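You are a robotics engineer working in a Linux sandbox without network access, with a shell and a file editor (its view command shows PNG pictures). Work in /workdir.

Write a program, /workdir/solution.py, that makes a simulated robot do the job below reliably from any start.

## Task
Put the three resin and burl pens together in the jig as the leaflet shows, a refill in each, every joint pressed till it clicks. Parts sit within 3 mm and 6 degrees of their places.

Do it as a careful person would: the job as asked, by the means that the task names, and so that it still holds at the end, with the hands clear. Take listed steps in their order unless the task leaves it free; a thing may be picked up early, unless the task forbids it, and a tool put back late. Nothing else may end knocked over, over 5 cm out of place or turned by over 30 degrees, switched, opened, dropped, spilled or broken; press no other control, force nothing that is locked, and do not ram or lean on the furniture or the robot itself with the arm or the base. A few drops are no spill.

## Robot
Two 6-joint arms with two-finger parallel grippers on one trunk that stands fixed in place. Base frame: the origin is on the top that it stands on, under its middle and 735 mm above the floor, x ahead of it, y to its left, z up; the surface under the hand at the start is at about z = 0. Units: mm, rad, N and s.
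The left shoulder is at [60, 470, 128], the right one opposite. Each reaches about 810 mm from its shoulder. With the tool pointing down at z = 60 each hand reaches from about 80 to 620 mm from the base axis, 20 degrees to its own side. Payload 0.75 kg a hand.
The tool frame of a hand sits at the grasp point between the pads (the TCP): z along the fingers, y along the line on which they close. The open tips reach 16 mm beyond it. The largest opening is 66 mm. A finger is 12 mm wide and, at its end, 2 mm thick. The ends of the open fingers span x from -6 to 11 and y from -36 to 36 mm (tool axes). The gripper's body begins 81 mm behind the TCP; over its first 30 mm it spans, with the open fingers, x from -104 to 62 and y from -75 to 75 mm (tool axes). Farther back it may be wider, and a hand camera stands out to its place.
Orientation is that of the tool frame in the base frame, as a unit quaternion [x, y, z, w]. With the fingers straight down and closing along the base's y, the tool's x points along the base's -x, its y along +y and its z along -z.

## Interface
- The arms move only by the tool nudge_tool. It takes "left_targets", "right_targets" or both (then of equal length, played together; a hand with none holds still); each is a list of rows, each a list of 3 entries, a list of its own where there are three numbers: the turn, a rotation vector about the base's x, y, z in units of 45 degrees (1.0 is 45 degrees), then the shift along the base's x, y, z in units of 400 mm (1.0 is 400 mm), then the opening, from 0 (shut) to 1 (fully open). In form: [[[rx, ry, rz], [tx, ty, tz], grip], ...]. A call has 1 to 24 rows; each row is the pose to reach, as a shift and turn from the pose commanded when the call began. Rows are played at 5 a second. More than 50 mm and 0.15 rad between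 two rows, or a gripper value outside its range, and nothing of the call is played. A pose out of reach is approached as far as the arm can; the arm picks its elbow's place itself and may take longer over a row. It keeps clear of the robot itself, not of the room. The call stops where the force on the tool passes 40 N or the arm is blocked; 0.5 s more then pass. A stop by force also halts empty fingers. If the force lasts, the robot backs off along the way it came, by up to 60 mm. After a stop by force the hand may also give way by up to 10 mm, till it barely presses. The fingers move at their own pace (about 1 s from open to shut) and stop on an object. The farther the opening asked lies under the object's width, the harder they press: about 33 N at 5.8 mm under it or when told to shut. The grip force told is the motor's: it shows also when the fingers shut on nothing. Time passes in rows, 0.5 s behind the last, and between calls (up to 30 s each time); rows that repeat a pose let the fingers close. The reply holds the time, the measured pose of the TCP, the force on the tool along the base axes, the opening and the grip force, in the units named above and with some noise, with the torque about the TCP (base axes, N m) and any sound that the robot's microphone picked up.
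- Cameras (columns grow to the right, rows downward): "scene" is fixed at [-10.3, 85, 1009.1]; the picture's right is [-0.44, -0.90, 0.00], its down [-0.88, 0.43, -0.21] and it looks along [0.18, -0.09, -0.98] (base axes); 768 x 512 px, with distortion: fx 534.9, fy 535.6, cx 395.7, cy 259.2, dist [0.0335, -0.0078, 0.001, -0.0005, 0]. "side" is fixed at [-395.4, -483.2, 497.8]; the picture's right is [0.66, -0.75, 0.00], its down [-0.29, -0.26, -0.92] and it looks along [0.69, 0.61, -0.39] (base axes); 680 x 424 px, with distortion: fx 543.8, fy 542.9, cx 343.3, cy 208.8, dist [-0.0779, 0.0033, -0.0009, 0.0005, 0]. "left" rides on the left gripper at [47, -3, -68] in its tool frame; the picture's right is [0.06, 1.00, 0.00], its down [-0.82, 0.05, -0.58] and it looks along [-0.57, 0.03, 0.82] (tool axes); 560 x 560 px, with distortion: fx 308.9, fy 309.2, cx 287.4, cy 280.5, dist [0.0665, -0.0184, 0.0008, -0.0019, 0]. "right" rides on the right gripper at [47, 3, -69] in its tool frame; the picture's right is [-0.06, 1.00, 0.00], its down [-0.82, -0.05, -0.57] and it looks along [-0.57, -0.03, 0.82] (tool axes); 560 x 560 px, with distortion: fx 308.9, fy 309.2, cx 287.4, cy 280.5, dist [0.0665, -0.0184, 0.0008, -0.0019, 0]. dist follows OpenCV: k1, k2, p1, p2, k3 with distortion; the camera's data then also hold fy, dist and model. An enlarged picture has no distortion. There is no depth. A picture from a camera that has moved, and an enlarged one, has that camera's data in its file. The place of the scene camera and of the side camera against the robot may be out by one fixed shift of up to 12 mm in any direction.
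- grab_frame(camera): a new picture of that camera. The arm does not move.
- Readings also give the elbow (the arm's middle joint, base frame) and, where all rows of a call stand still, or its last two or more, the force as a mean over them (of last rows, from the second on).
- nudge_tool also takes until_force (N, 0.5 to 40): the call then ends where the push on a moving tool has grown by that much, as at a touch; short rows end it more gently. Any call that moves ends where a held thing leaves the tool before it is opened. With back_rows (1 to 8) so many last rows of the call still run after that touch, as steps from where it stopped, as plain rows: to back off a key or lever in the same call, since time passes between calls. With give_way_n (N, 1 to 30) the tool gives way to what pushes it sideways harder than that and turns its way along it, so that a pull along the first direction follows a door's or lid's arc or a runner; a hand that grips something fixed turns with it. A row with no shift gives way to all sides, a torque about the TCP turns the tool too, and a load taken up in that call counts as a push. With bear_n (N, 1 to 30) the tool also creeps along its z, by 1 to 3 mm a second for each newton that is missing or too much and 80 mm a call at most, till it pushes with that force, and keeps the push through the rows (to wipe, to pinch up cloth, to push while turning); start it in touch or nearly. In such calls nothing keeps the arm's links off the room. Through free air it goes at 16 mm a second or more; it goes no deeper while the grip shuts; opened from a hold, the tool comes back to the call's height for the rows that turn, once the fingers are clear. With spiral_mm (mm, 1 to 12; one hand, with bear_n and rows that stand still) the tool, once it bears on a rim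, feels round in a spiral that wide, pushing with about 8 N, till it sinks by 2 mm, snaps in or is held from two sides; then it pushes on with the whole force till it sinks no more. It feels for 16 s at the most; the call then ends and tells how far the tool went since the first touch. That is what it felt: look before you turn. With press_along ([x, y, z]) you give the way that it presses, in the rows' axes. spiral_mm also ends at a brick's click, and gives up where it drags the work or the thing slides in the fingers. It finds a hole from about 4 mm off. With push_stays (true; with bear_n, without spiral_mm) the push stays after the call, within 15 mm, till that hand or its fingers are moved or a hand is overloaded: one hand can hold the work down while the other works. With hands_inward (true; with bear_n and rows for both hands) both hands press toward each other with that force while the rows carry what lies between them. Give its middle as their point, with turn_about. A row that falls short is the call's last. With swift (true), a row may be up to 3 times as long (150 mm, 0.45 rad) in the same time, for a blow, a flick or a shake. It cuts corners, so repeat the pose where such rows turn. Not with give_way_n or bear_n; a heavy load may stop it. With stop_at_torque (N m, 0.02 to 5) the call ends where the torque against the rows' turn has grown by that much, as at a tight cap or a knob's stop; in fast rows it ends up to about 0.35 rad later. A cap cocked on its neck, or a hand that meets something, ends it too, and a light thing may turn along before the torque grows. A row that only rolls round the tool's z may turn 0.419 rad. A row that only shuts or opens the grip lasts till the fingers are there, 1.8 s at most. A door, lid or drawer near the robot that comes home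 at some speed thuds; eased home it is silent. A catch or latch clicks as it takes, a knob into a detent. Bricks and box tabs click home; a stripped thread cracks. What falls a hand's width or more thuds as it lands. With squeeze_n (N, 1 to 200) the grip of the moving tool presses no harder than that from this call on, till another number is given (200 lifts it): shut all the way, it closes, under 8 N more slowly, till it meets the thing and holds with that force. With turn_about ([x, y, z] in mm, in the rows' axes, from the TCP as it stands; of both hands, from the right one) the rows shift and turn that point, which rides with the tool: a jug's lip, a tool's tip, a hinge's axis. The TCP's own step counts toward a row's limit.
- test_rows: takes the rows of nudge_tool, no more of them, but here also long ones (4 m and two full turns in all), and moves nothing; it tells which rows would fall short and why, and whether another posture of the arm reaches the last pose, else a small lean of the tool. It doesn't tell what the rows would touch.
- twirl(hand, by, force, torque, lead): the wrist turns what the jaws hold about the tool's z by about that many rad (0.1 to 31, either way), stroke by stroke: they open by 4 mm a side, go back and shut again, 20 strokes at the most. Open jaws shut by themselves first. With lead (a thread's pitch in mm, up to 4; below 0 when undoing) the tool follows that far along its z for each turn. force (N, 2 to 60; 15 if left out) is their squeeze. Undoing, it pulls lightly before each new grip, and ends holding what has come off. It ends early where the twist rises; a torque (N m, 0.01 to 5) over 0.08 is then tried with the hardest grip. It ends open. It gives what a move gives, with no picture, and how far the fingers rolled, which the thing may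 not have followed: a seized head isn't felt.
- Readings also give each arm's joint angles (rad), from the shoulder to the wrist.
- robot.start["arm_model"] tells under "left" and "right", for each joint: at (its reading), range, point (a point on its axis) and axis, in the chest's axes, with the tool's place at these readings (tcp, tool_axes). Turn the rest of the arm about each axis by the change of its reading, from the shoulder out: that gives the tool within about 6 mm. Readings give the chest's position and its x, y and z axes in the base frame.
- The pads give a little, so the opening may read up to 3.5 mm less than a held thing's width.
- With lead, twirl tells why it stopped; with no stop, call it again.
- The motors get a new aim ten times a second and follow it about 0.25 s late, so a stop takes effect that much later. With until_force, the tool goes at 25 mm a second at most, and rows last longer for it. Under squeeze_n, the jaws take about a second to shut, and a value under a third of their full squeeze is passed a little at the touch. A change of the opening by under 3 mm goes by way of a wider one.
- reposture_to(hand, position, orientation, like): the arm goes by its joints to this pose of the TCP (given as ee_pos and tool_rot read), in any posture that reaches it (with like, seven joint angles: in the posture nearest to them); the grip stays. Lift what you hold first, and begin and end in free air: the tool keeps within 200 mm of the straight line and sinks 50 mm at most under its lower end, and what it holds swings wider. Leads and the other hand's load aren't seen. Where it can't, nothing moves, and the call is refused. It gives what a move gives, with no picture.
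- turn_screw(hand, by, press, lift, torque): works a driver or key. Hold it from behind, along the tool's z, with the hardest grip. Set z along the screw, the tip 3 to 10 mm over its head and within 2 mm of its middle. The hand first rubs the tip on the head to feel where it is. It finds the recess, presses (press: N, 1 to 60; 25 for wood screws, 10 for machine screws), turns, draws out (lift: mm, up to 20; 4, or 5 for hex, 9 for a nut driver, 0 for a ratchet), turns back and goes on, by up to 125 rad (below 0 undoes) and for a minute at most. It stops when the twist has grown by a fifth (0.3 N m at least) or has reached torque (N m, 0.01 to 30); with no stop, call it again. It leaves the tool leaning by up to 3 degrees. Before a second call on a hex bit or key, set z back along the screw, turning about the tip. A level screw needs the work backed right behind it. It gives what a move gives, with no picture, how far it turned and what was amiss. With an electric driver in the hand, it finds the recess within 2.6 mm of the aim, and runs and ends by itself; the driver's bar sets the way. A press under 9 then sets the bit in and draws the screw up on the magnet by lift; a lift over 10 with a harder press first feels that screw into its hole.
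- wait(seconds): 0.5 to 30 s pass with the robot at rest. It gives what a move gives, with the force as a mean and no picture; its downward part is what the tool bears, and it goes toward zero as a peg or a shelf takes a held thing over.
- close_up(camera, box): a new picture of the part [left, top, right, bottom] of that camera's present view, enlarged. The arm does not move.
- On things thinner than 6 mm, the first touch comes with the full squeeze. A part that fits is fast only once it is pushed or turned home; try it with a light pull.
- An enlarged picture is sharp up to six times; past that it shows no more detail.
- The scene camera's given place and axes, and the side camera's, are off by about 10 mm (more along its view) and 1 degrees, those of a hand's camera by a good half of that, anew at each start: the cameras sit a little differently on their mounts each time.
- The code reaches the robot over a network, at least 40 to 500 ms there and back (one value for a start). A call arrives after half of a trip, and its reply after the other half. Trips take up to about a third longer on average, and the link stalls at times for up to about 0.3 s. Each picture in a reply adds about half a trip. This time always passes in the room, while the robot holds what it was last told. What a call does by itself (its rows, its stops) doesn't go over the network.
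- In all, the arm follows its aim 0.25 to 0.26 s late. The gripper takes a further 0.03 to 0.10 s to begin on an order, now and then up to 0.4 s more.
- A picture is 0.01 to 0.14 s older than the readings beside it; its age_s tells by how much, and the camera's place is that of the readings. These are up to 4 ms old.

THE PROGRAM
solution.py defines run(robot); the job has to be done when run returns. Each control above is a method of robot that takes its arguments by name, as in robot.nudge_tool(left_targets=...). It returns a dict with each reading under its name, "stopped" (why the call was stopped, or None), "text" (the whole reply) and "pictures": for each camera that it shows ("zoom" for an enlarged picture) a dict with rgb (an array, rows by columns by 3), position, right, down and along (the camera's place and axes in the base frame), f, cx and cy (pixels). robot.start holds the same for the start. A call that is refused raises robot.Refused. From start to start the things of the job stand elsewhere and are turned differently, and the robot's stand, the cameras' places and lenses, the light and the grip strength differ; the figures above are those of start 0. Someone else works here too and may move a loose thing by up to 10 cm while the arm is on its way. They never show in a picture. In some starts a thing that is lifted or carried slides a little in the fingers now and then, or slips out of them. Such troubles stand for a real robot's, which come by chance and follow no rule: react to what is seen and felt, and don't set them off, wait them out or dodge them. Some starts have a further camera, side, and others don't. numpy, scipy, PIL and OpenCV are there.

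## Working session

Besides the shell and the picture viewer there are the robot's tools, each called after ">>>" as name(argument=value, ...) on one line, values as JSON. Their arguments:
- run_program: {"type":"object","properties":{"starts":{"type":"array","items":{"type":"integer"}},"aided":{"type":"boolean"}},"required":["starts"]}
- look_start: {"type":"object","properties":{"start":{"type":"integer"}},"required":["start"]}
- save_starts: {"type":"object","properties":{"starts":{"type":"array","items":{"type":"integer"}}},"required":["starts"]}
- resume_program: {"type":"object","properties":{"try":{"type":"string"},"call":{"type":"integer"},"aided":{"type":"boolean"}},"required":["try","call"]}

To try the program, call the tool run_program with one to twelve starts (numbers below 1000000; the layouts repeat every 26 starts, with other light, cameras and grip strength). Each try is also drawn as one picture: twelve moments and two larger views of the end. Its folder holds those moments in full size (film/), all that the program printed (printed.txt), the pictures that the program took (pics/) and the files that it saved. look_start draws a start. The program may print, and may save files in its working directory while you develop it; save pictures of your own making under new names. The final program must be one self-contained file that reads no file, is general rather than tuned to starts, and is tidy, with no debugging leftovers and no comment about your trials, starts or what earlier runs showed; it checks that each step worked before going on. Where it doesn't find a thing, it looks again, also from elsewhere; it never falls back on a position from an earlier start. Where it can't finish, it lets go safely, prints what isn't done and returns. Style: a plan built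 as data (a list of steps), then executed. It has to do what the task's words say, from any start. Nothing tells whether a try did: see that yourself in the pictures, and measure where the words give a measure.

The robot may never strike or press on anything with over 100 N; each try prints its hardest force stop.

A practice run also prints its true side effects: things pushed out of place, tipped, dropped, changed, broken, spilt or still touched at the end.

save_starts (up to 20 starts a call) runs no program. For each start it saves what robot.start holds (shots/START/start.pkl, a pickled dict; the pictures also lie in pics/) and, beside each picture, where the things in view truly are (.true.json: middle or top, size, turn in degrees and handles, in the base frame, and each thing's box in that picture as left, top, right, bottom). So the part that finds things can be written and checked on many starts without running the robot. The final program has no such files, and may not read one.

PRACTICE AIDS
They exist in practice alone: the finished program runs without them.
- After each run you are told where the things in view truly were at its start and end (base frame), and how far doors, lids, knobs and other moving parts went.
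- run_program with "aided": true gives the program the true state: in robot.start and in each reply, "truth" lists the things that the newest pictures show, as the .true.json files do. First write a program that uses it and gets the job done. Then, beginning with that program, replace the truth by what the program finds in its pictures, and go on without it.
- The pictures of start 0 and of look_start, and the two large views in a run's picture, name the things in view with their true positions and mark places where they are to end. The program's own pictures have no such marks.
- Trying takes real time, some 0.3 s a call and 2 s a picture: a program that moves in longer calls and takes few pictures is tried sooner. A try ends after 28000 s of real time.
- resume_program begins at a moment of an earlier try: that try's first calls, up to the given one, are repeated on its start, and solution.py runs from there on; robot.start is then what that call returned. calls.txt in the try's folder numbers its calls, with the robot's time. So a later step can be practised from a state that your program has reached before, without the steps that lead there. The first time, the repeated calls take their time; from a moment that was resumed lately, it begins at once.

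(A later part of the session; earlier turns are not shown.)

>>> run_program(starts=[1,2,3,4,5,6,7,8,9,10,11,12])

```text
start 1: the program ran to its end; ended at 800 s after 423 calls; force stops 0; side effects: none; picture: runs/040_start1/film.png
truly, at the start (base frame, mm): gold nib middle [217.0, -15.0, 41.0], turned -90.0 degrees; ink refill middle [363.0, -336.0, 71.0], turned -90.0 degrees; silver nib middle [217.0, 37.0, 41.0], turned -90.0 degrees; ink refill middle [364.0, -388.0, 71.0], turned -90.0 degrees; black nib middle [217.0, 89.0, 41.0], turned -90.0 degrees; ink refill middle [364.0, -439.0, 71.0], turned -90.0 degrees; long teal barrel middle [361.0, -237.0, 47.0], turned -101.0 degrees; gold band middle [363.0, 89.0, 38.0], turned -90.0 degrees; short teal barrel middle [185.0, -415.0, 39.0], turned -96.0 degrees; gold clip cap middle [215.0, -387.0, 46.0], turned -90.0 degrees; long red barrel middle [427.0, 114.0, 47.0], turned 81.0 degrees; silver band middle [363.0, -15.0, 38.0], turned -90.0 degrees; short red barrel middle [400.0, -71.0, 39.0], turned 71.0 degrees; silver clip cap middle [215.0, -439.0, 46.0], turned -90.0 degrees; long purple barrel middle [379.0, 162.0, 29.0], turned -177.0 degrees; black band middle [363.0, 37.0, 38.0], turned -90.0 degrees
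truly, at the end (base frame, mm): gold nib middle [271.0, -113.0, 49.0], turned -107.0 degrees; ink refill middle [390.0, -114.0, 21.0], turned -170.0 degrees; silver nib middle [271.0, -175.0, 49.0], turned -117.0 degrees; ink refill middle [364.0, -388.0, 71.0], turned -90.0 degrees; black nib middle [271.0, -237.0, 49.0], turned -116.0 degrees; ink refill middle [364.0, -439.0, 71.0], turned -90.0 degrees; long teal barrel middle [271.0, -113.0, 91.0], turned -96.0 degrees; gold band middle [271.0, -113.0, 129.0], turned -97.0 degrees; short teal barrel middle [185.0, -415.0, 39.0], turned -96.0 degrees; gold clip cap middle [215.0, -387.0, 46.0], turned -90.0 degrees; long red barrel middle [271.0, -175.0, 91.0], turned 53.0 degrees; silver band middle [271.0, -175.0, 129.0], turned -108.0 degrees; short red barrel middle [400.0, -71.0, 39.0], turned 71.0 degrees; silver clip cap middle [215.0, -439.0, 46.0], turned -90.0 degrees; long purple barrel middle [271.0, -237.0, 91.0], turned -151.0 degrees; black band middle [271.0, -237.0, 129.0], turned -108.0 degrees
TROUBLE teal refill it is not in its pen
Traceback (most recent call last):
<run_path>.Trouble: it is not in its pen

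During handling of the above exception, another exception occurred:

Traceback (most recent call last):
KeyError: 'time'

start 2: the program ran to its end; ended at 795 s after 392 calls; force stops 0; side effects: none; picture: runs/040_start2/film.png
truly, at the start (base frame, mm): gold nib middle [217.0, 85.0, 41.0], turned -90.0 degrees; ink refill middle [363.0, -236.0, 71.0], turned -90.0 degrees; silver nib middle [217.0, 137.0, 41.0], turned -90.0 degrees; ink refill middle [364.0, -288.0, 71.0], turned -90.0 degrees; black nib middle [217.0, 189.0, 41.0], turned -90.0 degrees; ink refill middle [364.0, -339.0, 71.0], turned -90.0 degrees; long teal barrel middle [389.0, -116.0, 47.0], turned 111.0 degrees; gold band middle [363.0, 189.0, 38.0], turned -90.0 degrees; short teal barrel middle [117.0, -137.0, 21.0], turned -164.0 degrees; gold clip cap middle [215.0, -287.0, 46.0], turned -90.0 degrees; long red barrel middle [350.0, 19.0, 47.0], turned 105.0 degrees; silver band middle [363.0, 85.0, 38.0], turned -90.0 degrees; short red barrel middle [124.0, -20.0, 21.0], turned 67.0 degrees; silver clip cap middle [215.0, -339.0, 46.0], turned -90.0 degrees; long purple barrel middle [395.0, 45.0, 47.0], turned -115.0 degrees; black band middle [363.0, 137.0, 38.0], turned -90.0 degrees
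truly, at the end (base frame, mm): gold nib middle [271.0, -14.0, 49.0], turned -84.0 degrees; ink refill middle [282.0, -9.0, 55.0], turned -14.0 degrees; silver nib middle [271.0, -76.0, 49.0], turned -101.0 degrees; ink refill middle [364.0, -288.0, 71.0], turned -90.0 degrees; black nib middle [271.0, -138.0, 49.0], turned -68.0 degrees; ink refill middle [364.0, -339.0, 71.0], turned -90.0 degrees; long teal barrel middle [271.0, -14.0, 91.0], turned 128.0 degrees; gold band middle [271.0, -14.0, 129.0], turned -115.0 degrees; short teal barrel middle [117.0, -137.0, 21.0], turned -164.0 degrees; gold clip cap middle [215.0, -287.0, 46.0], turned -90.0 degrees; long red barrel middle [271.0, -80.0, 91.0], turned 105.0 degrees; silver band middle [270.0, -83.0, 128.0], turned -115.0 degrees; short red barrel middle [124.0, -20.0, 21.0], turned 67.0 degrees; silver clip cap middle [215.0, -339.0, 46.0], turned -90.0 degrees; long purple barrel middle [271.0, -138.0, 91.0], turned -110.0 degrees; black band middle [271.0, -137.0, 129.0], turned -97.0 degrees
TROUBLE teal refill it is not in its pen
Traceback (most recent call last):
<run_path>.Trouble: it is not in its pen

During handling of the above exception, another exception occurred:

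Traceback (most recent call last):
KeyError: 'time'

start 3: the program ran to its end; ended at 824 s after 432 calls; force stops 0; side effects: pn refill teal is still touched; picture: runs/040_start3/film.png
truly, at the start (base frame, mm): gold nib middle [217.0, 185.0, 41.0], turned -90.0 degrees; ink refill middle [362.0, -136.0, 71.0], turned -90.0 degrees; silver nib middle [217.0, 237.0, 41.0], turned -90.0 degrees; ink refill middle [364.0, -188.0, 71.0], turned -90.0 degrees; black nib middle [217.0, 289.0, 41.0], turned -90.0 degrees; ink refill middle [364.0, -239.0, 71.0], turned -90.0 degrees; long teal barrel middle [362.0, -45.0, 47.0], turned 9.0 degrees; gold band middle [363.0, 289.0, 38.0], turned -90.0 degrees; short teal barrel middle [220.0, -317.0, 7.0], turned -12.0 degrees; gold clip cap middle [215.0, -187.0, 46.0], turned -90.0 degrees; long red barrel middle [417.0, 189.0, 47.0], turned 124.0 degrees; silver band middle [363.0, 185.0, 38.0], turned -90.0 degrees; short red barrel middle [152.0, -209.0, 21.0], turned -82.0 degrees; silver clip cap middle [215.0, -239.0, 46.0], turned -90.0 degrees; long purple barrel middle [297.0, 375.0, 7.0], turned 0.0 degrees; black band middle [363.0, 237.0, 38.0], turned -90.0 degrees
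truly, at the end (base frame, mm): gold nib middle [271.0, 87.0, 49.0], turned -90.0 degrees; ink refill middle [270.0, 88.0, 208.0], turned -35.0 degrees; silver nib middle [271.0, 25.0, 49.0], turned -90.0 degrees; ink refill middle [364.0, -188.0, 71.0], turned -90.0 degrees; black nib middle [271.0, -38.0, 49.0], turned -103.0 degrees; ink refill middle [364.0, -239.0, 71.0], turned -90.0 degrees; long teal barrel middle [271.0, 87.0, 91.0], turned 8.0 degrees; gold band middle [271.0, 87.0, 129.0], turned -127.0 degrees; short teal barrel middle [220.0, -317.0, 7.0], turned -12.0 degrees; gold clip cap middle [215.0, -187.0, 46.0], turned -90.0 degrees; long red barrel middle [271.0, 25.0, 91.0], turned 97.0 degrees; silver band middle [271.0, 25.0, 129.0], turned -105.0 degrees; short red barrel middle [152.0, -209.0, 21.0], turned -82.0 degrees; silver clip cap middle [215.0, -239.0, 46.0], turned -90.0 degrees; long purple barrel middle [271.0, -38.0, 91.0], turned -143.0 degrees; black band middle [271.0, -38.0, 129.0], turned -135.0 degrees
TROUBLE teal refill its pen is not as it was
Traceback (most recent call last):
<run_path>.Trouble: its pen is not as it was

During handling of the above exception, another exception occurred:

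Traceback (most recent call last):
KeyError: 'time'

start 4: the program ran to its end; ended at 335 s after 184 calls; force stops 0; side effects: none; picture: runs/040_start4/film.png
truly, at the start (base frame, mm): gold nib middle [217.0, -15.0, 41.0], turned -90.0 degrees; ink refill middle [363.0, -336.0, 71.0], turned -90.0 degrees; silver nib middle [217.0, 37.0, 41.0], turned -90.0 degrees; ink refill middle [364.0, -388.0, 71.0], turned -90.0 degrees; black nib middle [217.0, 89.0, 41.0], turned -90.0 degrees; ink refill middle [364.0, -439.0, 71.0], turned -90.0 degrees; long teal barrel middle [159.0, -182.0, 29.0], turned 84.0 degrees; gold band middle [363.0, 89.0, 38.0], turned -90.0 degrees; short teal barrel middle [293.0, -364.0, 39.0], turned -96.0 degrees; gold clip cap middle [215.0, -387.0, 46.0], turned -90.0 degrees; long red barrel middle [264.0, 165.0, 29.0], turned 77.0 degrees; silver band middle [363.0, -15.0, 38.0], turned -90.0 degrees; short red barrel middle [144.0, -266.0, 21.0], turned 45.0 degrees; silver clip cap middle [215.0, -439.0, 46.0], turned -90.0 degrees; long purple barrel middle [360.0, -176.0, 47.0], turned 3.0 degrees; black band middle [363.0, 37.0, 38.0], turned -90.0 degrees
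truly, at the end (base frame, mm): gold nib middle [271.0, -113.0, 49.0], turned -104.0 degrees; ink refill middle [363.0, -336.0, 71.0], turned -90.0 degrees; silver nib middle [271.0, -175.0, 49.0], turned -115.0 degrees; ink refill middle [364.0, -388.0, 71.0], turned -90.0 degrees; black nib middle [271.0, -237.0, 49.0], turned -115.0 degrees; ink refill middle [364.0, -439.0, 71.0], turned -90.0 degrees; long teal barrel middle [271.0, -113.0, 91.0], turned 71.0 degrees; gold band middle [363.0, 89.0, 38.0], turned -90.0 degrees; short teal barrel middle [293.0, -364.0, 39.0], turned -96.0 degrees; gold clip cap middle [215.0, -387.0, 46.0], turned -90.0 degrees; long red barrel middle [271.0, -175.0, 91.0], turned 32.0 degrees; silver band middle [363.0, -15.0, 38.0], turned -90.0 degrees; short red barrel middle [144.0, -266.0, 21.0], turned 45.0 degrees; silver clip cap middle [215.0, -439.0, 46.0], turned -90.0 degrees; long purple barrel middle [360.0, -176.0, 47.0], turned 3.0 degrees; black band middle [363.0, 37.0, 38.0], turned -90.0 degrees
TROUBLE purple long barrel it is not where it was
Traceback (most recent call last):
<run_path>.Trouble: it is not where it was

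During handling of the above exception, another exception occurred:

Traceback (most recent call last):
KeyError: 'time'

start 5: the program ran to its end; ended at 909 s after 525 calls; force stops 0; side effects: pn refill purple is still touched; picture: runs/040_start5/film.png
truly, at the start (base frame, mm): gold nib middle [217.0, 185.0, 41.0], turned -90.0 degrees; ink refill middle [363.0, -136.0, 71.0], turned -90.0 degrees; silver nib middle [217.0, 237.0, 41.0], turned -90.0 degrees; ink refill middle [364.0, -188.0, 71.0], turned -90.0 degrees; black nib middle [217.0, 289.0, 41.0], turned -90.0 degrees; ink refill middle [364.0, -239.0, 71.0], turned -90.0 degrees; long teal barrel middle [459.0, 297.0, 7.0], turned -89.0 degrees; gold band middle [363.0, 289.0, 38.0], turned -90.0 degrees; short teal barrel middle [408.0, -177.0, 39.0], turned 75.0 degrees; gold clip cap middle [215.0, -187.0, 46.0], turned -90.0 degrees; long red barrel middle [371.0, 58.0, 47.0], turned 34.0 degrees; silver band middle [363.0, 185.0, 38.0], turned -90.0 degrees; short red barrel middle [157.0, -262.0, 7.0], turned 84.0 degrees; silver clip cap middle [215.0, -239.0, 46.0], turned -90.0 degrees; long purple barrel middle [186.0, -84.0, 47.0], turned -171.0 degrees; black band middle [363.0, 237.0, 38.0], turned -90.0 degrees
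truly, at the end (base frame, mm): gold nib middle [271.0, 86.0, 49.0], turned -88.0 degrees; ink refill middle [271.0, 86.0, 111.0], turned -101.0 degrees; silver nib middle [271.0, 24.0, 49.0], turned -86.0 degrees; ink refill middle [271.0, 25.0, 111.0], turned -48.0 degrees; black nib middle [271.0, -37.0, 49.0], turned -115.0 degrees; ink refill middle [274.0, -35.0, 198.0], turned -60.0 degrees; long teal barrel middle [271.0, 86.0, 91.0], turned 173.0 degrees; gold band middle [271.0, 86.0, 129.0], turned -128.0 degrees; short teal barrel middle [408.0, -177.0, 39.0], turned 75.0 degrees; gold clip cap middle [215.0, -187.0, 46.0], turned -90.0 degrees; long red barrel middle [271.0, 25.0, 91.0], turned 38.0 degrees; silver band middle [271.0, 25.0, 129.0], turned -102.0 degrees; short red barrel middle [157.0, -262.0, 7.0], turned 84.0 degrees; silver clip cap middle [215.0, -239.0, 46.0], turned -90.0 degrees; long purple barrel middle [271.0, -37.0, 91.0], turned 174.0 degrees; black band middle [271.0, -37.0, 129.0], turned -114.0 degrees
TROUBLE purple refill it slid in the fingers
Traceback (most recent call last):
<run_path>.Trouble: it slid in the fingers

During handling of the above exception, another exception occurred:

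Traceback (most recent call last):
KeyError: 'time'

start 6: the program ran to its end; ended at 525 s after 270 calls; force stops 0; side effects: none; picture: runs/040_start6/film.png
truly, at the start (base frame, mm): gold nib middle [217.0, 85.0, 41.0], turned -90.0 degrees; ink refill middle [363.0, -236.0, 71.0], turned -90.0 degrees; silver nib middle [217.0, 137.0, 41.0], turned -90.0 degrees; ink refill middle [364.0, -288.0, 71.0], turned -90.0 degrees; black nib middle [217.0, 189.0, 41.0], turned -90.0 degrees; ink refill middle [364.0, -339.0, 71.0], turned -90.0 degrees; long teal barrel middle [478.0, 221.0, 7.0], turned 127.0 degrees; gold band middle [363.0, 189.0, 38.0], turned -90.0 degrees; short teal barrel middle [255.0, -278.0, 39.0], turned -167.0 degrees; gold clip cap middle [215.0, -287.0, 46.0], turned -90.0 degrees; long red barrel middle [312.0, 98.0, 47.0], turned 4.0 degrees; silver band middle [363.0, 85.0, 38.0], turned -90.0 degrees; short red barrel middle [388.0, -17.0, 39.0], turned 158.0 degrees; silver clip cap middle [215.0, -339.0, 46.0], turned -90.0 degrees; long purple barrel middle [167.0, 245.0, 29.0], turned -120.0 degrees; black band middle [363.0, 137.0, 38.0], turned -90.0 degrees
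truly, at the end (base frame, mm): gold nib middle [272.0, -13.0, 49.0], turned -100.0 degrees; ink refill middle [362.0, -236.0, 71.0], turned -90.0 degrees; silver nib middle [271.0, -74.0, 49.0], turned -100.0 degrees; ink refill middle [364.0, -288.0, 71.0], turned -90.0 degrees; black nib middle [271.0, -136.0, 49.0], turned -130.0 degrees; ink refill middle [364.0, -339.0, 71.0], turned -90.0 degrees; long teal barrel middle [270.0, -15.0, 91.0], turned -32.0 degrees; gold band middle [363.0, 189.0, 38.0], turned -90.0 degrees; short teal barrel middle [255.0, -278.0, 39.0], turned -167.0 degrees; gold clip cap middle [215.0, -287.0, 46.0], turned -90.0 degrees; long red barrel middle [312.0, 98.0, 47.0], turned 4.0 degrees; silver band middle [363.0, 85.0, 38.0], turned -90.0 degrees; short red barrel middle [388.0, -17.0, 39.0], turned 158.0 degrees; silver clip cap middle [215.0, -339.0, 46.0], turned -90.0 degrees; long purple barrel middle [167.0, 245.0, 29.0], turned -120.0 degrees; black band middle [363.0, 137.0, 38.0], turned -90.0 degrees
TROUBLE teal long barrel it is not in its seat
Traceback (most recent call last):
<run_path>.Trouble: it is not in its seat

During handling of the above exception, another exception occurred:

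Traceback (most recent call last):
KeyError: 'time'

start 7: the program ran to its end; ended at 369 s after 181 calls; force stops 0; side effects: pn long red is still touched; picture: runs/040_start7/film.png
truly, at the start (base frame, mm): gold nib middle [217.0, 185.0, 41.0], turned -90.0 degrees; ink refill middle [362.0, -136.0, 71.0], turned -90.0 degrees; silver nib middle [217.0, 237.0, 41.0], turned -90.0 degrees; ink refill middle [364.0, -188.0, 71.0], turned -90.0 degrees; black nib middle [217.0, 289.0, 41.0], turned -90.0 degrees; ink refill middle [364.0, -239.0, 71.0], turned -90.0 degrees; long teal barrel middle [395.0, 264.0, 47.0], turned -105.0 degrees; gold band middle [363.0, 289.0, 38.0], turned -90.0 degrees; short teal barrel middle [406.0, -52.0, 39.0], turned 4.0 degrees; gold clip cap middle [215.0, -187.0, 46.0], turned -90.0 degrees; long red barrel middle [184.0, 375.0, 7.0], turned 15.0 degrees; silver band middle [363.0, 185.0, 38.0], turned -90.0 degrees; short red barrel middle [250.0, -249.0, 39.0], turned -79.0 degrees; silver clip cap middle [215.0, -239.0, 46.0], turned -90.0 degrees; long purple barrel middle [161.0, 173.0, 29.0], turned -28.0 degrees; black band middle [363.0, 237.0, 38.0], turned -90.0 degrees
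truly, at the end (base frame, mm): gold nib middle [271.0, 87.0, 49.0], turned -89.0 degrees; ink refill middle [362.0, -136.0, 71.0], turned -90.0 degrees; silver nib middle [271.0, 25.0, 49.0], turned -90.0 degrees; ink refill middle [364.0, -188.0, 71.0], turned -90.0 degrees; black nib middle [271.0, -37.0, 49.0], turned -115.0 degrees; ink refill middle [364.0, -239.0, 71.0], turned -90.0 degrees; long teal barrel middle [271.0, 87.0, 91.0], turned -131.0 degrees; gold band middle [363.0, 289.0, 38.0], turned -90.0 degrees; short teal barrel middle [406.0, -52.0, 39.0], turned 4.0 degrees; gold clip cap middle [215.0, -187.0, 46.0], turned -90.0 degrees; long red barrel middle [271.0, 25.0, 111.0], turned -112.0 degrees; silver band middle [363.0, 185.0, 38.0], turned -90.0 degrees; short red barrel middle [250.0, -249.0, 39.0], turned -79.0 degrees; silver clip cap middle [215.0, -239.0, 46.0], turned -90.0 degrees; long purple barrel middle [161.0, 173.0, 29.0], turned -28.0 degrees; black band middle [363.0, 237.0, 38.0], turned -90.0 degrees
TROUBLE red long barrel it slid in the fingers
Traceback (most recent call last):
<run_path>.Trouble: it slid in the fingers

During handling of the above exception, another exception occurred:

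Traceback (most recent call last):
KeyError: 'time'

start 8: the program ran to its end; ended at 618 s after 379 calls; force stops 0; side effects: none; picture: runs/040_start8/film.png
truly, at the start (base frame, mm): gold nib middle [217.0, -15.0, 41.0], turned -90.0 degrees; ink refill middle [363.0, -336.0, 71.0], turned -90.0 degrees; silver nib middle [217.0, 37.0, 41.0], turned -90.0 degrees; ink refill middle [364.0, -388.0, 71.0], turned -90.0 degrees; black nib middle [217.0, 89.0, 41.0], turned -90.0 degrees; ink refill middle [364.0, -439.0, 71.0], turned -90.0 degrees; long teal barrel middle [155.0, -27.0, 29.0], turned 146.0 degrees; gold band middle [363.0, 89.0, 38.0], turned -90.0 degrees; short teal barrel middle [249.0, -523.0, 21.0], turned -113.0 degrees; gold clip cap middle [215.0, -387.0, 46.0], turned -90.0 degrees; long red barrel middle [248.0, 10.0, 47.0], turned -47.0 degrees; silver band middle [363.0, -15.0, 38.0], turned -90.0 degrees; short red barrel middle [403.0, -367.0, 39.0], turned -71.0 degrees; silver clip cap middle [215.0, -439.0, 46.0], turned -90.0 degrees; long purple barrel middle [119.0, -140.0, 29.0], turned 39.0 degrees; black band middle [363.0, 37.0, 38.0], turned -90.0 degrees
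truly, at the end (base frame, mm): gold nib middle [271.0, -113.0, 49.0], turned -103.0 degrees; ink refill middle [176.0, -96.0, 19.0], turned -73.0 degrees; silver nib middle [271.0, -175.0, 49.0], turned -128.0 degrees; ink refill middle [364.0, -388.0, 71.0], turned -90.0 degrees; black nib middle [271.0, -236.0, 49.0], turned -114.0 degrees; ink refill middle [364.0, -440.0, 71.0], turned -90.0 degrees; long teal barrel middle [270.0, -115.0, 91.0], turned 128.0 degrees; gold band middle [269.0, -116.0, 129.0], turned -100.0 degrees; short teal barrel middle [249.0, -523.0, 21.0], turned -113.0 degrees; gold clip cap middle [215.0, -387.0, 46.0], turned -90.0 degrees; long red barrel middle [271.0, -175.0, 91.0], turned -69.0 degrees; silver band middle [271.0, -175.0, 129.0], turned -108.0 degrees; short red barrel middle [403.0, -367.0, 39.0], turned -71.0 degrees; silver clip cap middle [215.0, -439.0, 46.0], turned -90.0 degrees; black band middle [271.0, -236.0, 129.0], turned -108.0 degrees; black clip cap middle [215.0, -335.0, 46.0], turned -90.0 degrees
TROUBLE teal refill it is not in its pen
Traceback (most recent call last):
<run_path>.Trouble: it is not in its pen

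During handling of the above exception, another exception occurred:

Traceback (most recent call last):
KeyError: 'time'

start 9: the program ran to its end; ended at 603 s after 373 calls; force stops 0; side effects: none; picture: runs/040_start9/film.png
truly, at the start (base frame, mm): gold nib middle [217.0, -15.0, 41.0], turned -90.0 degrees; ink refill middle [362.0, -336.0, 71.0], turned -90.0 degrees; silver nib middle [217.0, 37.0, 41.0], turned -90.0 degrees; ink refill middle [364.0, -388.0, 71.0], turned -90.0 degrees; black nib middle [217.0, 89.0, 41.0], turned -90.0 degrees; ink refill middle [364.0, -439.0, 71.0], turned -90.0 degrees; long teal barrel middle [132.0, -169.0, 29.0], turned 154.0 degrees; gold band middle [363.0, 89.0, 38.0], turned -90.0 degrees; short teal barrel middle [120.0, -137.0, 21.0], turned 91.0 degrees; gold clip cap middle [215.0, -387.0, 46.0], turned -90.0 degrees; long red barrel middle [402.0, -128.0, 47.0], turned 177.0 degrees; silver band middle [363.0, -15.0, 38.0], turned -90.0 degrees; short red barrel middle [153.0, -87.0, 21.0], turned 14.0 degrees; silver clip cap middle [215.0, -439.0, 46.0], turned -90.0 degrees; long purple barrel middle [278.0, 101.0, 47.0], turned 150.0 degrees; black band middle [363.0, 37.0, 38.0], turned -90.0 degrees
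truly, at the end (base frame, mm): gold nib middle [271.0, -113.0, 49.0], turned -106.0 degrees; ink refill middle [163.0, -86.0, 3.0], turned -17.0 degrees; silver nib middle [271.0, -175.0, 49.0], turned -115.0 degrees; ink refill middle [364.0, -388.0, 71.0], turned -90.0 degrees; black nib middle [271.0, -237.0, 49.0], turned -117.0 degrees; ink refill middle [364.0, -439.0, 71.0], turned -90.0 degrees; long teal barrel middle [271.0, -113.0, 91.0], turned 136.0 degrees; gold band middle [271.0, -113.0, 129.0], turned -99.0 degrees; short teal barrel middle [120.0, -137.0, 21.0], turned 91.0 degrees; long red barrel middle [271.0, -175.0, 91.0], turned -178.0 degrees; silver band middle [271.0, -175.0, 129.0], turned -108.0 degrees; short red barrel middle [152.0, -86.0, 21.0], turned 12.0 degrees; long purple barrel middle [271.0, -237.0, 91.0], turned 120.0 degrees; black band middle [271.0, -237.0, 129.0], turned -108.0 degrees; short purple barrel middle [245.0, -521.0, 21.0], turned -108.0 degrees; pen jig middle [265.0, -175.0, 35.0], turned -90.0 degrees
TROUBLE teal refill it is not in its pen
Traceback (most recent call last):
<run_path>.Trouble: it is not in its pen

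During handling of the above exception, another exception occurred:

Traceback (most recent call last):
KeyError: 'time'

start 10: the program ran to its end; ended at 227 s after 111 calls; force stops 0; side effects: none; picture: runs/040_start10/film.png
truly, at the start (base frame, mm): gold nib middle [217.0, 35.0, 41.0], turned -90.0 degrees; ink refill middle [363.0, -286.0, 71.0], turned -90.0 degrees; silver nib middle [217.0, 87.0, 41.0], turned -90.0 degrees; ink refill middle [364.0, -338.0, 71.0], turned -90.0 degrees; black nib middle [217.0, 139.0, 41.0], turned -90.0 degrees; ink refill middle [364.0, -389.0, 71.0], turned -90.0 degrees; long teal barrel middle [151.0, 179.0, 7.0], turned -91.0 degrees; gold band middle [363.0, 139.0, 38.0], turned -90.0 degrees; short teal barrel middle [163.0, -246.0, 21.0], turned -7.0 degrees; gold clip cap middle [215.0, -337.0, 46.0], turned -90.0 degrees; long red barrel middle [398.0, 204.0, 29.0], turned 147.0 degrees; silver band middle [363.0, 35.0, 38.0], turned -90.0 degrees; short red barrel middle [462.0, -390.0, 21.0], turned 63.0 degrees; silver clip cap middle [215.0, -389.0, 46.0], turned -90.0 degrees; long purple barrel middle [194.0, -127.0, 47.0], turned -169.0 degrees; black band middle [363.0, 87.0, 38.0], turned -90.0 degrees
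truly, at the end (base frame, mm): gold nib middle [271.0, -63.0, 49.0], turned -105.0 degrees; ink refill middle [362.0, -286.0, 71.0], turned -90.0 degrees; silver nib middle [271.0, -125.0, 49.0], turned -105.0 degrees; ink refill middle [364.0, -338.0, 71.0], turned -90.0 degrees; black nib middle [271.0, -187.0, 49.0], turned -135.0 degrees; ink refill middle [364.0, -390.0, 71.0], turned -90.0 degrees; long teal barrel middle [151.0, 179.0, 7.0], turned -91.0 degrees; gold band middle [363.0, 139.0, 38.0], turned -90.0 degrees; short teal barrel middle [163.0, -246.0, 21.0], turned -7.0 degrees; gold clip cap middle [215.0, -337.0, 46.0], turned -90.0 degrees; long red barrel middle [398.0, 204.0, 29.0], turned 147.0 degrees; silver band middle [363.0, 35.0, 38.0], turned -90.0 degrees; short red barrel middle [462.0, -390.0, 21.0], turned 63.0 degrees; silver clip cap middle [215.0, -389.0, 46.0], turned -90.0 degrees; long purple barrel middle [194.0, -127.0, 47.0], turned -169.0 degrees; black band middle [363.0, 87.0, 38.0], turned -90.0 degrees
TROUBLE teal long barrel it is not where it was
Traceback (most recent call last):
<run_path>.Trouble: it is not where it was

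During handling of the above exception, another exception occurred:

Traceback (most recent call last):
KeyError: 'time'

start 11: the program ran to its end; ended at 849 s after 413 calls; force stops 0; side effects: pn refill red is still touched; picture: runs/040_start11/film.png
truly, at the start (base frame, mm): gold nib middle [217.0, 185.0, 41.0], turned -90.0 degrees; ink refill middle [363.0, -136.0, 71.0], turned -90.0 degrees; silver nib middle [217.0, 237.0, 41.0], turned -90.0 degrees; ink refill middle [364.0, -188.0, 71.0], turned -90.0 degrees; black nib middle [217.0, 289.0, 41.0], turned -90.0 degrees; ink refill middle [364.0, -239.0, 71.0], turned -90.0 degrees; long teal barrel middle [408.0, 244.0, 47.0], turned 86.0 degrees; gold band middle [363.0, 289.0, 38.0], turned -90.0 degrees; short teal barrel middle [132.0, 52.0, 21.0], turned -53.0 degrees; gold clip cap middle [215.0, -187.0, 46.0], turned -90.0 degrees; long red barrel middle [439.0, 354.0, 29.0], turned 41.0 degrees; silver band middle [363.0, 185.0, 38.0], turned -90.0 degrees; short red barrel middle [139.0, -235.0, 21.0], turned -63.0 degrees; silver clip cap middle [215.0, -239.0, 46.0], turned -90.0 degrees; long purple barrel middle [182.0, -119.0, 47.0], turned 75.0 degrees; black band middle [363.0, 237.0, 38.0], turned -90.0 degrees
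truly, at the end (base frame, mm): gold nib middle [271.0, 87.0, 49.0], turned -89.0 degrees; ink refill middle [270.0, 87.0, 111.0], turned -19.0 degrees; silver nib middle [271.0, 25.0, 49.0], turned -99.0 degrees; ink refill middle [271.0, 26.0, 198.0], turned -65.0 degrees; black nib middle [271.0, -37.0, 49.0], turned -115.0 degrees; long teal barrel middle [271.0, 87.0, 91.0], turned 52.0 degrees; gold band middle [271.0, 86.0, 129.0], turned -128.0 degrees; short teal barrel middle [132.0, 52.0, 21.0], turned -53.0 degrees; gold clip cap middle [215.0, -187.0, 46.0], turned -90.0 degrees; long red barrel middle [271.0, 25.0, 91.0], turned -2.0 degrees; silver band middle [271.0, 24.0, 129.0], turned -112.0 degrees; short red barrel middle [139.0, -235.0, 21.0], turned -63.0 degrees; silver clip cap middle [215.0, -239.0, 46.0], turned -90.0 degrees; long purple barrel middle [271.0, -37.0, 91.0], turned 81.0 degrees; black band middle [271.0, -37.0, 129.0], turned -115.0 degrees; short purple barrel middle [116.0, -180.0, 21.0], turned -62.0 degrees
TROUBLE red refill it slid in the fingers
Traceback (most recent call last):
<run_path>.Trouble: it slid in the fingers

During handling of the above exception, another exception occurred:

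Traceback (most recent call last):
KeyError: 'time'

start 12: the program ran to its end; ended at 930 s after 469 calls; force stops 0; side effects: none; picture: runs/040_start12/film.png
truly, at the start (base frame, mm): gold nib middle [217.0, 185.0, 41.0], turned -90.0 degrees; ink refill middle [363.0, -136.0, 71.0], turned -90.0 degrees; silver nib middle [217.0, 237.0, 41.0], turned -90.0 degrees; ink refill middle [364.0, -188.0, 71.0], turned -90.0 degrees; black nib middle [217.0, 289.0, 41.0], turned -90.0 degrees; ink refill middle [364.0, -239.0, 71.0], turned -90.0 degrees; long teal barrel middle [136.0, 29.0, 29.0], turned 85.0 degrees; gold band middle [363.0, 289.0, 38.0], turned -90.0 degrees; short teal barrel middle [403.0, -223.0, 39.0], turned -66.0 degrees; gold clip cap middle [215.0, -187.0, 46.0], turned -90.0 degrees; long red barrel middle [151.0, 240.0, 7.0], turned -93.0 degrees; silver band middle [363.0, 185.0, 38.0], turned -90.0 degrees; short red barrel middle [130.0, -174.0, 21.0], turned 33.0 degrees; silver clip cap middle [215.0, -239.0, 46.0], turned -90.0 degrees; long purple barrel middle [311.0, 374.0, 29.0], turned -160.0 degrees; black band middle [363.0, 237.0, 38.0], turned -90.0 degrees
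truly, at the end (base frame, mm): gold nib middle [271.0, 87.0, 49.0], turned -95.0 degrees; ink refill middle [271.0, 87.0, 111.0], turned -11.0 degrees; silver nib middle [271.0, 25.0, 49.0], turned -90.0 degrees; ink refill middle [271.0, 25.0, 111.0], turned -50.0 degrees; black nib middle [271.0, -37.0, 49.0], turned -115.0 degrees; ink refill middle [325.0, -24.0, 40.0], turned -70.0 degrees; long teal barrel middle [271.0, 87.0, 91.0], turned 95.0 degrees; gold band middle [271.0, 87.0, 129.0], turned -126.0 degrees; short teal barrel middle [403.0, -223.0, 39.0], turned -66.0 degrees; gold clip cap middle [215.0, -187.0, 46.0], turned -90.0 degrees; long red barrel middle [271.0, 25.0, 91.0], turned -8.0 degrees; silver band middle [271.0, 25.0, 129.0], turned -80.0 degrees; short red barrel middle [130.0, -174.0, 21.0], turned 33.0 degrees; silver clip cap middle [215.0, -239.0, 46.0], turned -90.0 degrees; long purple barrel middle [271.0, -37.0, 91.0], turned 133.0 degrees; black band middle [271.0, -37.0, 129.0], turned -138.0 degrees
TROUBLE purple refill it is not in its pen
Traceback (most recent call last):
<run_path>.Trouble: it is not in its pen

During handling of the above exception, another exception occurred:

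Traceback (most recent call last):
KeyError: 'time'
```

```bash
cd /workdir; for d in runs/040_*; do echo "=== $d"; grep -E "^[^ =]|! call" $d/out.txt | grep -v "\['heard: snap'\]" | cut -c1-220 | tail -8; grep "== check" $d/out.txt | tail -1; done
```

```text
=== runs/040_start1
TROUBLE teal refill it is not in its pen
Traceback (most recent call last):
<run_path>.Trouble: it is not in its pen
During handling of the above exception, another exception occurred:
Traceback (most recent call last):
KeyError: 'time'
== checkpoint 422 trouble cpu 31
=== runs/040_start10
TROUBLE teal long barrel it is not where it was
Traceback (most recent call last):
<run_path>.Trouble: it is not where it was
During handling of the above exception, another exception occurred:
Traceback (most recent call last):
KeyError: 'time'
== checkpoint 110 trouble cpu 21
=== runs/040_start11
TROUBLE red refill it slid in the fingers
Traceback (most recent call last):
<run_path>.Trouble: it slid in the fingers
During handling of the above exception, another exception occurred:
Traceback (most recent call last):
KeyError: 'time'
== checkpoint 412 trouble cpu 33
=== runs/040_start12
TROUBLE purple refill it is not in its pen
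Traceback (most recent call last):
<run_path>.Trouble: it is not in its pen
During handling of the above exception, another exception occurred:
Traceback (most recent call last):
KeyError: 'time'
== checkpoint 468 trouble cpu 34
=== runs/040_start2
TROUBLE teal refill it is not in its pen
Traceback (most recent call last):
<run_path>.Trouble: it is not in its pen
During handling of the above exception, another exception occurred:
Traceback (most recent call last):
KeyError: 'time'
== checkpoint 391 trouble cpu 31
=== runs/040_start3
TROUBLE teal refill its pen is not as it was
Traceback (most recent call last):
<run_path>.Trouble: its pen is not as it was
During handling of the above exception, another exception occurred:
Traceback (most recent call last):
KeyError: 'time'
== checkpoint 431 trouble cpu 71
=== runs/040_start4
TROUBLE purple long barrel it is not where it was
Traceback (most recent call last):
<run_path>.Trouble: it is not where it was
During handling of the above exception, another exception occurred:
Traceback (most recent call last):
KeyError: 'time'
== checkpoint 183 trouble cpu 22
=== runs/040_start5
TROUBLE purple refill it slid in the fingers
Traceback (most recent call last):
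<run_path>.Trouble: it slid in the fingers
During handling of the above exception, another exception occurred:
Traceback (most recent call last):
KeyError: 'time'
== checkpoint 524 trouble cpu 50
=== runs/040_start6
TROUBLE teal long barrel it is not in its seat
Traceback (most recent call last):
<run_path>.Trouble: it is not in its seat
During handling of the above exception, another exception occurred:
Traceback (most recent call last):
KeyError: 'time'
== checkpoint 269 trouble cpu 45
=== runs/040_start7
TROUBLE red long barrel it slid in the fingers
Traceback (most recent call last):
<run_path>.Trouble: it slid in the fingers
During handling of the above exception, another exception occurred:
Traceback (most recent call last):
KeyError: 'time'
== checkpoint 180 trouble cpu 51
=== runs/040_start8
TROUBLE teal refill it is not in its pen
Traceback (most recent call last):
<run_path>.Trouble: it is not in its pen
During handling of the above exception, another exception occurred:
Traceback (most recent call last):
KeyError: 'time'
== checkpoint 378 trouble cpu 29
=== runs/040_start9
TROUBLE teal refill it is not in its pen
Traceback (most recent call last):
<run_path>.Trouble: it is not in its pen
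During handling of the above exception, another exception occurred:
Traceback (most recent call last):
KeyError: 'time'
== checkpoint 372 trouble cpu 28
```

```bash
cd /workdir && cat > tools/tail.sh <<'E'
#!/bin/bash
# tail.sh RUN START N : the last N condensed lines before the first trouble
grep -v "  look" /workdir/runs/$1_start$2/out.txt | awk '/settle/{n++; next} {if(n) printf "   (%d settles)\n", n; n=0; print} /^TROUBLE/{exit}' | tail -${3:-20} | cut -c1-${W:-135}
E
chmod +x tools/tail.sh; for s in 1 8 12; do echo "== $s"; tools/tail.sh 040 $s 34; done; cat tools/ov.py | head -40
```

```text
== 1
   (1 settles)
   width 4.0 hold error [ 0.4 -0.5 -0.4]
== checkpoint 354 teal refill held cpu 30
   put roll 60 cost 0.0
   fit 357 held teal refill 36/77 [ 40.1  30.1 200.3] axis [ -6.  -10.4] change [ 0.  -0.1 -0. ] [-0.2  0.   0.5]
   fit 357 jig 66/77 [ 0.   0.3 -0. ] axis [0. 0.] 0.0
   fit 358 gold band 164/179 [-18.9  62.2 111.3] axis [ 0.2 -0.2] moved [ 0.1  0.4 -0. ]
   put roll 60 cost 0.0
   fit 360 held teal refill 21/29 [-23.1  55.3 168.7] axis [3.1 4.6] change [ 0.   5.9 -0. ] [-7.6  0.  -0.7]
   fit 360 gold band 124/153 [-19.   62.1 111.3] axis [ 0.1 -0.1] moved [-0.2  0.   0. ]
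   aim 4.9 23.4 askew
   (4 settles)
   fit 365 held teal refill 18/29 [-21.   58.1 150.7] axis [1.3 3. ] change [-0.2  2.9  0. ] [-3.9 -0.3 -0.2]
   fit 365 gold band 140/157 [-18.8  61.7 111.3] axis [ 0.1 -0.2] moved [ 0.2 -0.4  0. ]
   aim 3.2 5.3 askew
   (14 settles)
   fit 380 held teal refill 16/29 [-21.1  58.2 149.4] axis [2.  2.8] change [ 0.3  2.9 -0. ] [-3.9  0.4 -0.2]
   fit 380 gold band 144/159 [-19.   61.8 111.3] axis [ 0.1 -0.2] moved [-0.2  0.  -0. ]
   aim 3.2 4.1 askew
   (15 settles)
   fit 396 held teal refill 21/33 [-21.4  57.5 150.7] axis [1.5 2.6] change [-0.5  2.8  0. ] [-3.8 -0.7 -0.2]
   fit 396 gold band 142/156 [-18.9  61.8 111.3] axis [ 0.1 -0.2] moved [ 0.1  0.  -0. ]
   aim 3.9 5.4 askew
   (13 settles)
   fit 410 held teal refill 20/33 [-21.2  57.8 148.8] axis [1.4 2.6] change [-0.2  2.6  0. ] [-3.5 -0.4 -0.2]
   fit 410 gold band 139/155 [-18.9  61.8 111.3] axis [ 0.1 -0.2] moved [-0.  -0.1 -0. ]
   aim 3.6 3.5 askew
   (2 settles)
   dip [-0.2 -0.8 -5.5]
   dip [  0.3  -0.6 -11.5]
   dip [  0.4  -0.1 -17.6]
   dip [  0.2  -0.6 -23.8]
   fit 422 gold band 129/169 [-18.7  62.  111.1] axis [ 0.2 -0.1] moved [ 0.3  0.3 -0.1]
TROUBLE teal refill it is not in its pen
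== 8
   (1 settles)
   width 4.0 hold error [0.5 0.5 0.2]
== checkpoint 332 teal refill held cpu 28
   put roll 60 cost 0.0
   fit 335 held teal refill 54/79 [ 34.7  23.6 216.2] axis [ -5.6 -10.3] change [0.1 0.4 0. ] [-2.2  0.2  0.4]
   fit 335 jig 65/76 [0.  0.1 0.1] axis [0. 0.] 0.0
   fit 336 gold band 165/178 [-18.8  62.5 111.4] axis [ 0.1 -0.3] moved [0.4 0.3 0.1]
   put roll 60 cost 0.0
   fit 338 held teal refill 17/26 [-23.   55.5 169.5] axis [3.4 3.8] change [ 1.   5.2 -0. ] [-6.7  1.5 -0.6]
   fit 338 gold band 126/155 [-18.9  62.5 111.4] axis [ 0.1 -0.2] moved [-0.2  0.1 -0. ]
   aim 4.7 24.1 askew
   (2 settles)
   fit 341 held teal refill 19/28 [-21.1  59.1 149.6] axis [1.3 1.9] change [0.1 1.9 0. ] [-2.5  0.2 -0. ]
   fit 341 gold band 136/160 [-19.1  62.4 111.4] axis [ 0.  -0.3] moved [-0.2 -0.2  0. ]
   aim 2.7 4.2 askew
   (3 settles)
   fit 345 held teal refill 21/29 [-21.2  58.6 151.4] axis [1.5 2.5] change [-0.1  2.8  0. ] [-3.6 -0.1 -0.1]
   fit 345 gold band 138/160 [-18.8  62.5 111.4] axis [ 0.1 -0.3] moved [0.4 0.1 0. ]
   aim 3.4 6.0 askew
   (5 settles)
   fit 351 held teal refill 18/29 [-21.3  58.2 151.1] axis [1.6 2.7] change [0.  3.1 0. ] [-4.   0.  -0.1]
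   fit 351 gold band 139/159 [-18.8  62.4 111.4] axis [ 0.1 -0.3] moved [ 0.  -0.1 -0. ]
   aim 3.7 5.8 askew
   (10 settles)
   fit 362 held teal refill 20/33 [-21.1  58.2 150.3] axis [1.8 3. ] change [-0.1  3.2  0. ] [-4.3 -0.1 -0.1]
   fit 362 gold band 134/157 [-18.6  62.3 111.4] axis [-0.  -0.3] moved [ 0.2 -0.   0. ]
   aim 3.8 4.9 askew
   (6 settles)
   dip [-0.2 -0.1 -6.8]
   dip [  0.5   0.8 -12.1]
   dip [  0.7   0.1 -16.6]
   dip [ -0.8   0.1 -22. ]
   fit 378 gold band 127/170 [-20.2  59.7 111.2] axis [-1.1 -2. ] moved [-2.3 -3.6 -0.2]
TROUBLE teal refill it is not in its pen
== 12
   width 3.9 hold error [-0.4  0.   0. ]
== checkpoint 417 purple refill held cpu 33
   put roll 60 cost 0.36
   fit 420 held purple refill 67/85 [  38.9 -100.4  220. ] axis [ -6.2 -10.6] change [-0.  -0.5 -0. ] [-0.2  0.   0.6]
   fit 420 jig 203/224 [-0.   0.3 -0.1] axis [-0. -0.] 0.0
   fit 421 black band 155/179 [-19.  -62.  111.4] axis [ 0.  -0.1] moved [-0.5 -0.1  0.1]
   put roll 60 cost 0.39
   fit 423 held purple refill 26/26 [-18.5 -62.8 171.1] axis [-0.2 -0.1] change [ 0.   0.1 -0. ] [-0.1  0.   0.4]
   fit 423 black band 140/196 [-18.4 -62.1 111.5] axis [ 0.2 -0.1] moved [ 0.7 -0.1  0.1]
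   aim 2.4 25.6 
   (2 settles)
   fit 426 held purple refill 20/26 [-20.  -65.4 150.4] axis [1.5 2.2] change [ 0.2  2.5 -0. ] [-3.3  0.3 -0.1]
   fit 426 black band 127/156 [-18.5 -61.9 111.5] axis [-0.  -0.1] moved [-0.2  0.2  0. ]
   aim 2.9 4.9 askew
   (3 settles)
   fit 430 held purple refill 18/28 [-20.6 -65.3 150.5] axis [1.9 1.8] change [ 0.7  2.  -0. ] [-2.6  1.1 -0. ]
   fit 430 black band 130/160 [-18.4 -62.  111.5] axis [ 0.  -0.2] moved [ 0.1 -0.2  0. ]
   aim 2.9 5.0 askew
   (2 settles)
   fit 433 held purple refill 18/28 [-20.9 -65.7 151.1] axis [1.8 2. ] change [ 0.5  2.4 -0. ] [-3.1  0.7 -0.1]
   fit 433 black band 128/160 [-18.5 -62.  111.5] axis [ 0.  -0.2] moved [-0.  -0.1  0. ]
   aim 3.3 5.6 askew
   (14 settles)
   fit 448 held purple refill 20/28 [-21.3 -66.  151. ] axis [2.7 2.3] change [ 1.1  2.9 -0. ] [-3.8  1.6 -0.1]
   fit 448 black band 133/159 [-18.7 -62.1 111.6] axis [ 0.  -0.3] moved [-0.2 -0.1  0. ]
   aim 3.6 5.5 askew
   (9 settles)
   dip [ 0.  -0.3 -5.6]
   dip [ -0.5  -0.7 -11.1]
   dip [  0.4  -1.1 -17.5]
   dip [ -0.4  -1.5 -19.9]
   dip [ -0.3  -1.5 -22.1]
   fit 468 black band 102/170 [-18.8 -62.3 111.3] axis [ 0.  -0.3] moved [-0.1 -0.3 -0.3]
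TROUBLE purple refill it is not in its pen
"""ov.py run call [call...] : montage of logged pictures with their fits (raw: prefix r)"""
import sys; sys.path.insert(0,'/workdir/tools')
from lib import *
run=[os.path.basename(r) for r in glob.glob('/workdir/runs/'+sys.argv[1]+'*')][0]
args=sys.argv[2:]; size=480; cols=3
while args[0].startswith('-'):
    a=args.pop(0)
    if a.startswith('-s'): size=int(a[2:])
    if a.startswith('-c'): cols=int(a[2:])
want=[(a.startswith('r'),int(a.lstrip('r'))) for a in args]
pics={e['call']:(p,e) for p,e in runpics(run,{c for _,c in want})}
ims=[]
for raw,c in want:
    if c not in pics: print('no',c,sorted(pics)); continue
    p,e=pics[c]; im=p.rgb[...,::-1].copy()
    if not raw:
        if e['box'] is None:
            o=board_outline(p.pose[:3,3]); px=p.project(o.points); dots(im,px[p.shows(px)],(0,200,0))
        for name,T in e['fits']:
            if name=='jig':
                o=jig_outline(inverse(inverse(p.pose)@T)[:3,3]); dots(im,p.project(carry(T,o.points)),(255,0,0))
            else:
                k=next((k for k in (NIB,LONG,BAND,REFILL,SHORT,CAP) if name.endswith(k.name)),None)
                if k: draw(p,k.shape,T,im)
    im=cv2.resize(im,(size,size*im.shape[0]//im.shape[1]),interpolation=cv2.INTER_AREA); cv2.putText(im,str(c),(4,18),0,.6,(0,255,255),2); ims.append(im)
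h=max(i.shape[0] for i in ims); ims=[np.pad(i,((0,h-i.shape[0]),(0,0),(0,0))) for i in ims]
cols=min(cols,len(ims))
while len(ims)%cols: ims.append(ims[0]*0)
cv2.imwrite('/workdir/view/m.png',np.vstack([np.hstack(ims[i:i+cols]) for i in range(0,len(ims),cols)]))
```

```bash
cd /workdir && python3 tools/ov.py 040_start12 -s500 -c3 r420 r423 r426 420 423 426; cat tools/lib.py
```

```text
import glob,json,pickle,sys,os,cv2,numpy as np
sys.path.insert(0,'/workdir/tools'); from mont import mont
np.set_printoptions(precision=2,suppress=True,linewidth=200)
exec(compile(''.join(open(f).read() for f in sorted(glob.glob('/workdir/src/*.py'))),'/workdir/view/all.py','exec'))
open('/workdir/view/all.py','w').write(''.join(open(f).read() for f in sorted(glob.glob('/workdir/src/*.py'))))
NOTES=[]
def note(*a): NOTES.append(a)
def loadpic(f,balance=1.0):
    d=json.load(open(f.replace('.png','.json'))); d['rgb']=cv2.imread(f)[...,::-1].copy(); return Picture(d,balance)
def truth(s):
    return json.load(open(f'/workdir/shots/{s}/pics/000_scene.true.json'))['things']
def dyof(s): return [t for t in truth(s) if t['name']=='gold nib'][0]['centre'][1]-160
def dots(im,px,col=(0,0,255),r=1):
    for u in np.reshape(px,(-1,2)):
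        if np.all(np.abs(u)<5000): cv2.circle(im,tuple(np.round(u*16).astype(int).tolist()),int(r*16),col,-1,cv2.LINE_AA,4)
    return im
def runpics(run,calls=None):
    """[(Picture with true pose, log entry)] for the hand pictures of a run."""
    log=pickle.load(open(f'/workdir/runs/{run}/log.pkl','rb')); ents=[e for e in log if e['kind']=='pic']; out=[]
    files=[f for f in sorted(glob.glob(f'/workdir/runs/{run}/pics/*.json'),key=lambda f:int(os.path.basename(f).split('_')[0])) if 'true' not in f and not os.path.basename(f).startswith('000')]
    for e in ents:
        while files:
            f=files.pop(0); d=json.load(open(f))
            if np.linalg.norm(np.array(d['position'])-e['told'][:3,3])<.02 and ('zoom' in f)==(e['box'] is not None):
                if calls is not None and e['call'] not in calls: break
                p=loadpic(f[:-5]+'.png',e.get('balance',1.0)); p.pose=e['pose']; p.file=f[:-5]+'.png'; hide_fingers(p,e['mount'],e['width']); out.append((p,e)); break
    return out
_st=pickle.load(open('/workdir/shots/0/start.pkl','rb')); LINK={h:Linkage(_st['arm_model'][h],_st['chest position']) for h in('left','right')}
def flat(p,P,axis=(0,0,1),z=(-5,60),w=14,s=12):
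    a=unit(np.array(axis,float)); P=np.array(P,float); u=unit(np.cross(a,p.pose[:3,3]-P))
    zz,xx=np.meshgrid(np.arange(z[1],z[0],-1/s),np.arange(-w,w,1/s),indexing='ij')
    im=p.sample(p.project(P+zz[...,None]*a+xx[...,None]*u),p.rgb)[...,::-1].copy(); o=im.copy()
    for x in range(-w,w+1,2): cv2.line(o,(int((x+w)*s),0),(int((x+w)*s),im.shape[0]),(255,255,255) if x%10 else (0,0,255),1)
    for k in range(int(z[0]),int(z[1])+1):
        if k%2==0: cv2.line(o,(0,int((z[1]-k)*s)),(im.shape[1],int((z[1]-k)*s)),(255,255,255) if k%10 else (0,0,255),1)
    im=cv2.addWeighted(im,.75,o,.25,0)
    for k in range(int(z[0]),int(z[1])+1):
        if k%10==0: cv2.putText(im,str(k),(0,int((z[1]-k)*s)),0,.45,(0,0,255),1)
    return im
def side_by_side(ims,f='/workdir/view/m.png'):
    h=max(i.shape[0] for i in ims); cv2.imwrite(f,np.hstack([np.pad(i,((0,h-i.shape[0]),(0,4),(0,0))) for i in ims]))
def stack(*items):
    prof=[]
    for i,(sh,z0) in enumerate(items):
        lo=0 if i==0 else max(0,cut-z0); nxt=items[i+1] if i+1<len(items) else None
        zs=np.unique(np.r_[sh.profile[:,0]+z0]); prof.append((sh,z0)); cut=0
    zs=np.unique(np.concatenate([np.r_[sh.profile[:,0]+z0,z0-.01,z0+sh.length+.01] for sh,z0 in items])); zs=zs[(zs>=0)&(zs<=max(z0+sh.length for sh,z0 in items))]
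    return Shape(np.c_[zs,np.max([sh.radius_at(zs-z0) for sh,z0 in items],0)],(0,items[-1][0].bores[1]))
def draw(p,shape,T,im=None,col=(0,0,255)):
    im=p.rgb[...,::-1].copy() if im is None else im
    o=shape.outline(inverse(inverse(p.pose)@T)[:3,3]); return dots(im,p.project(carry(T,o.points)),col)
```

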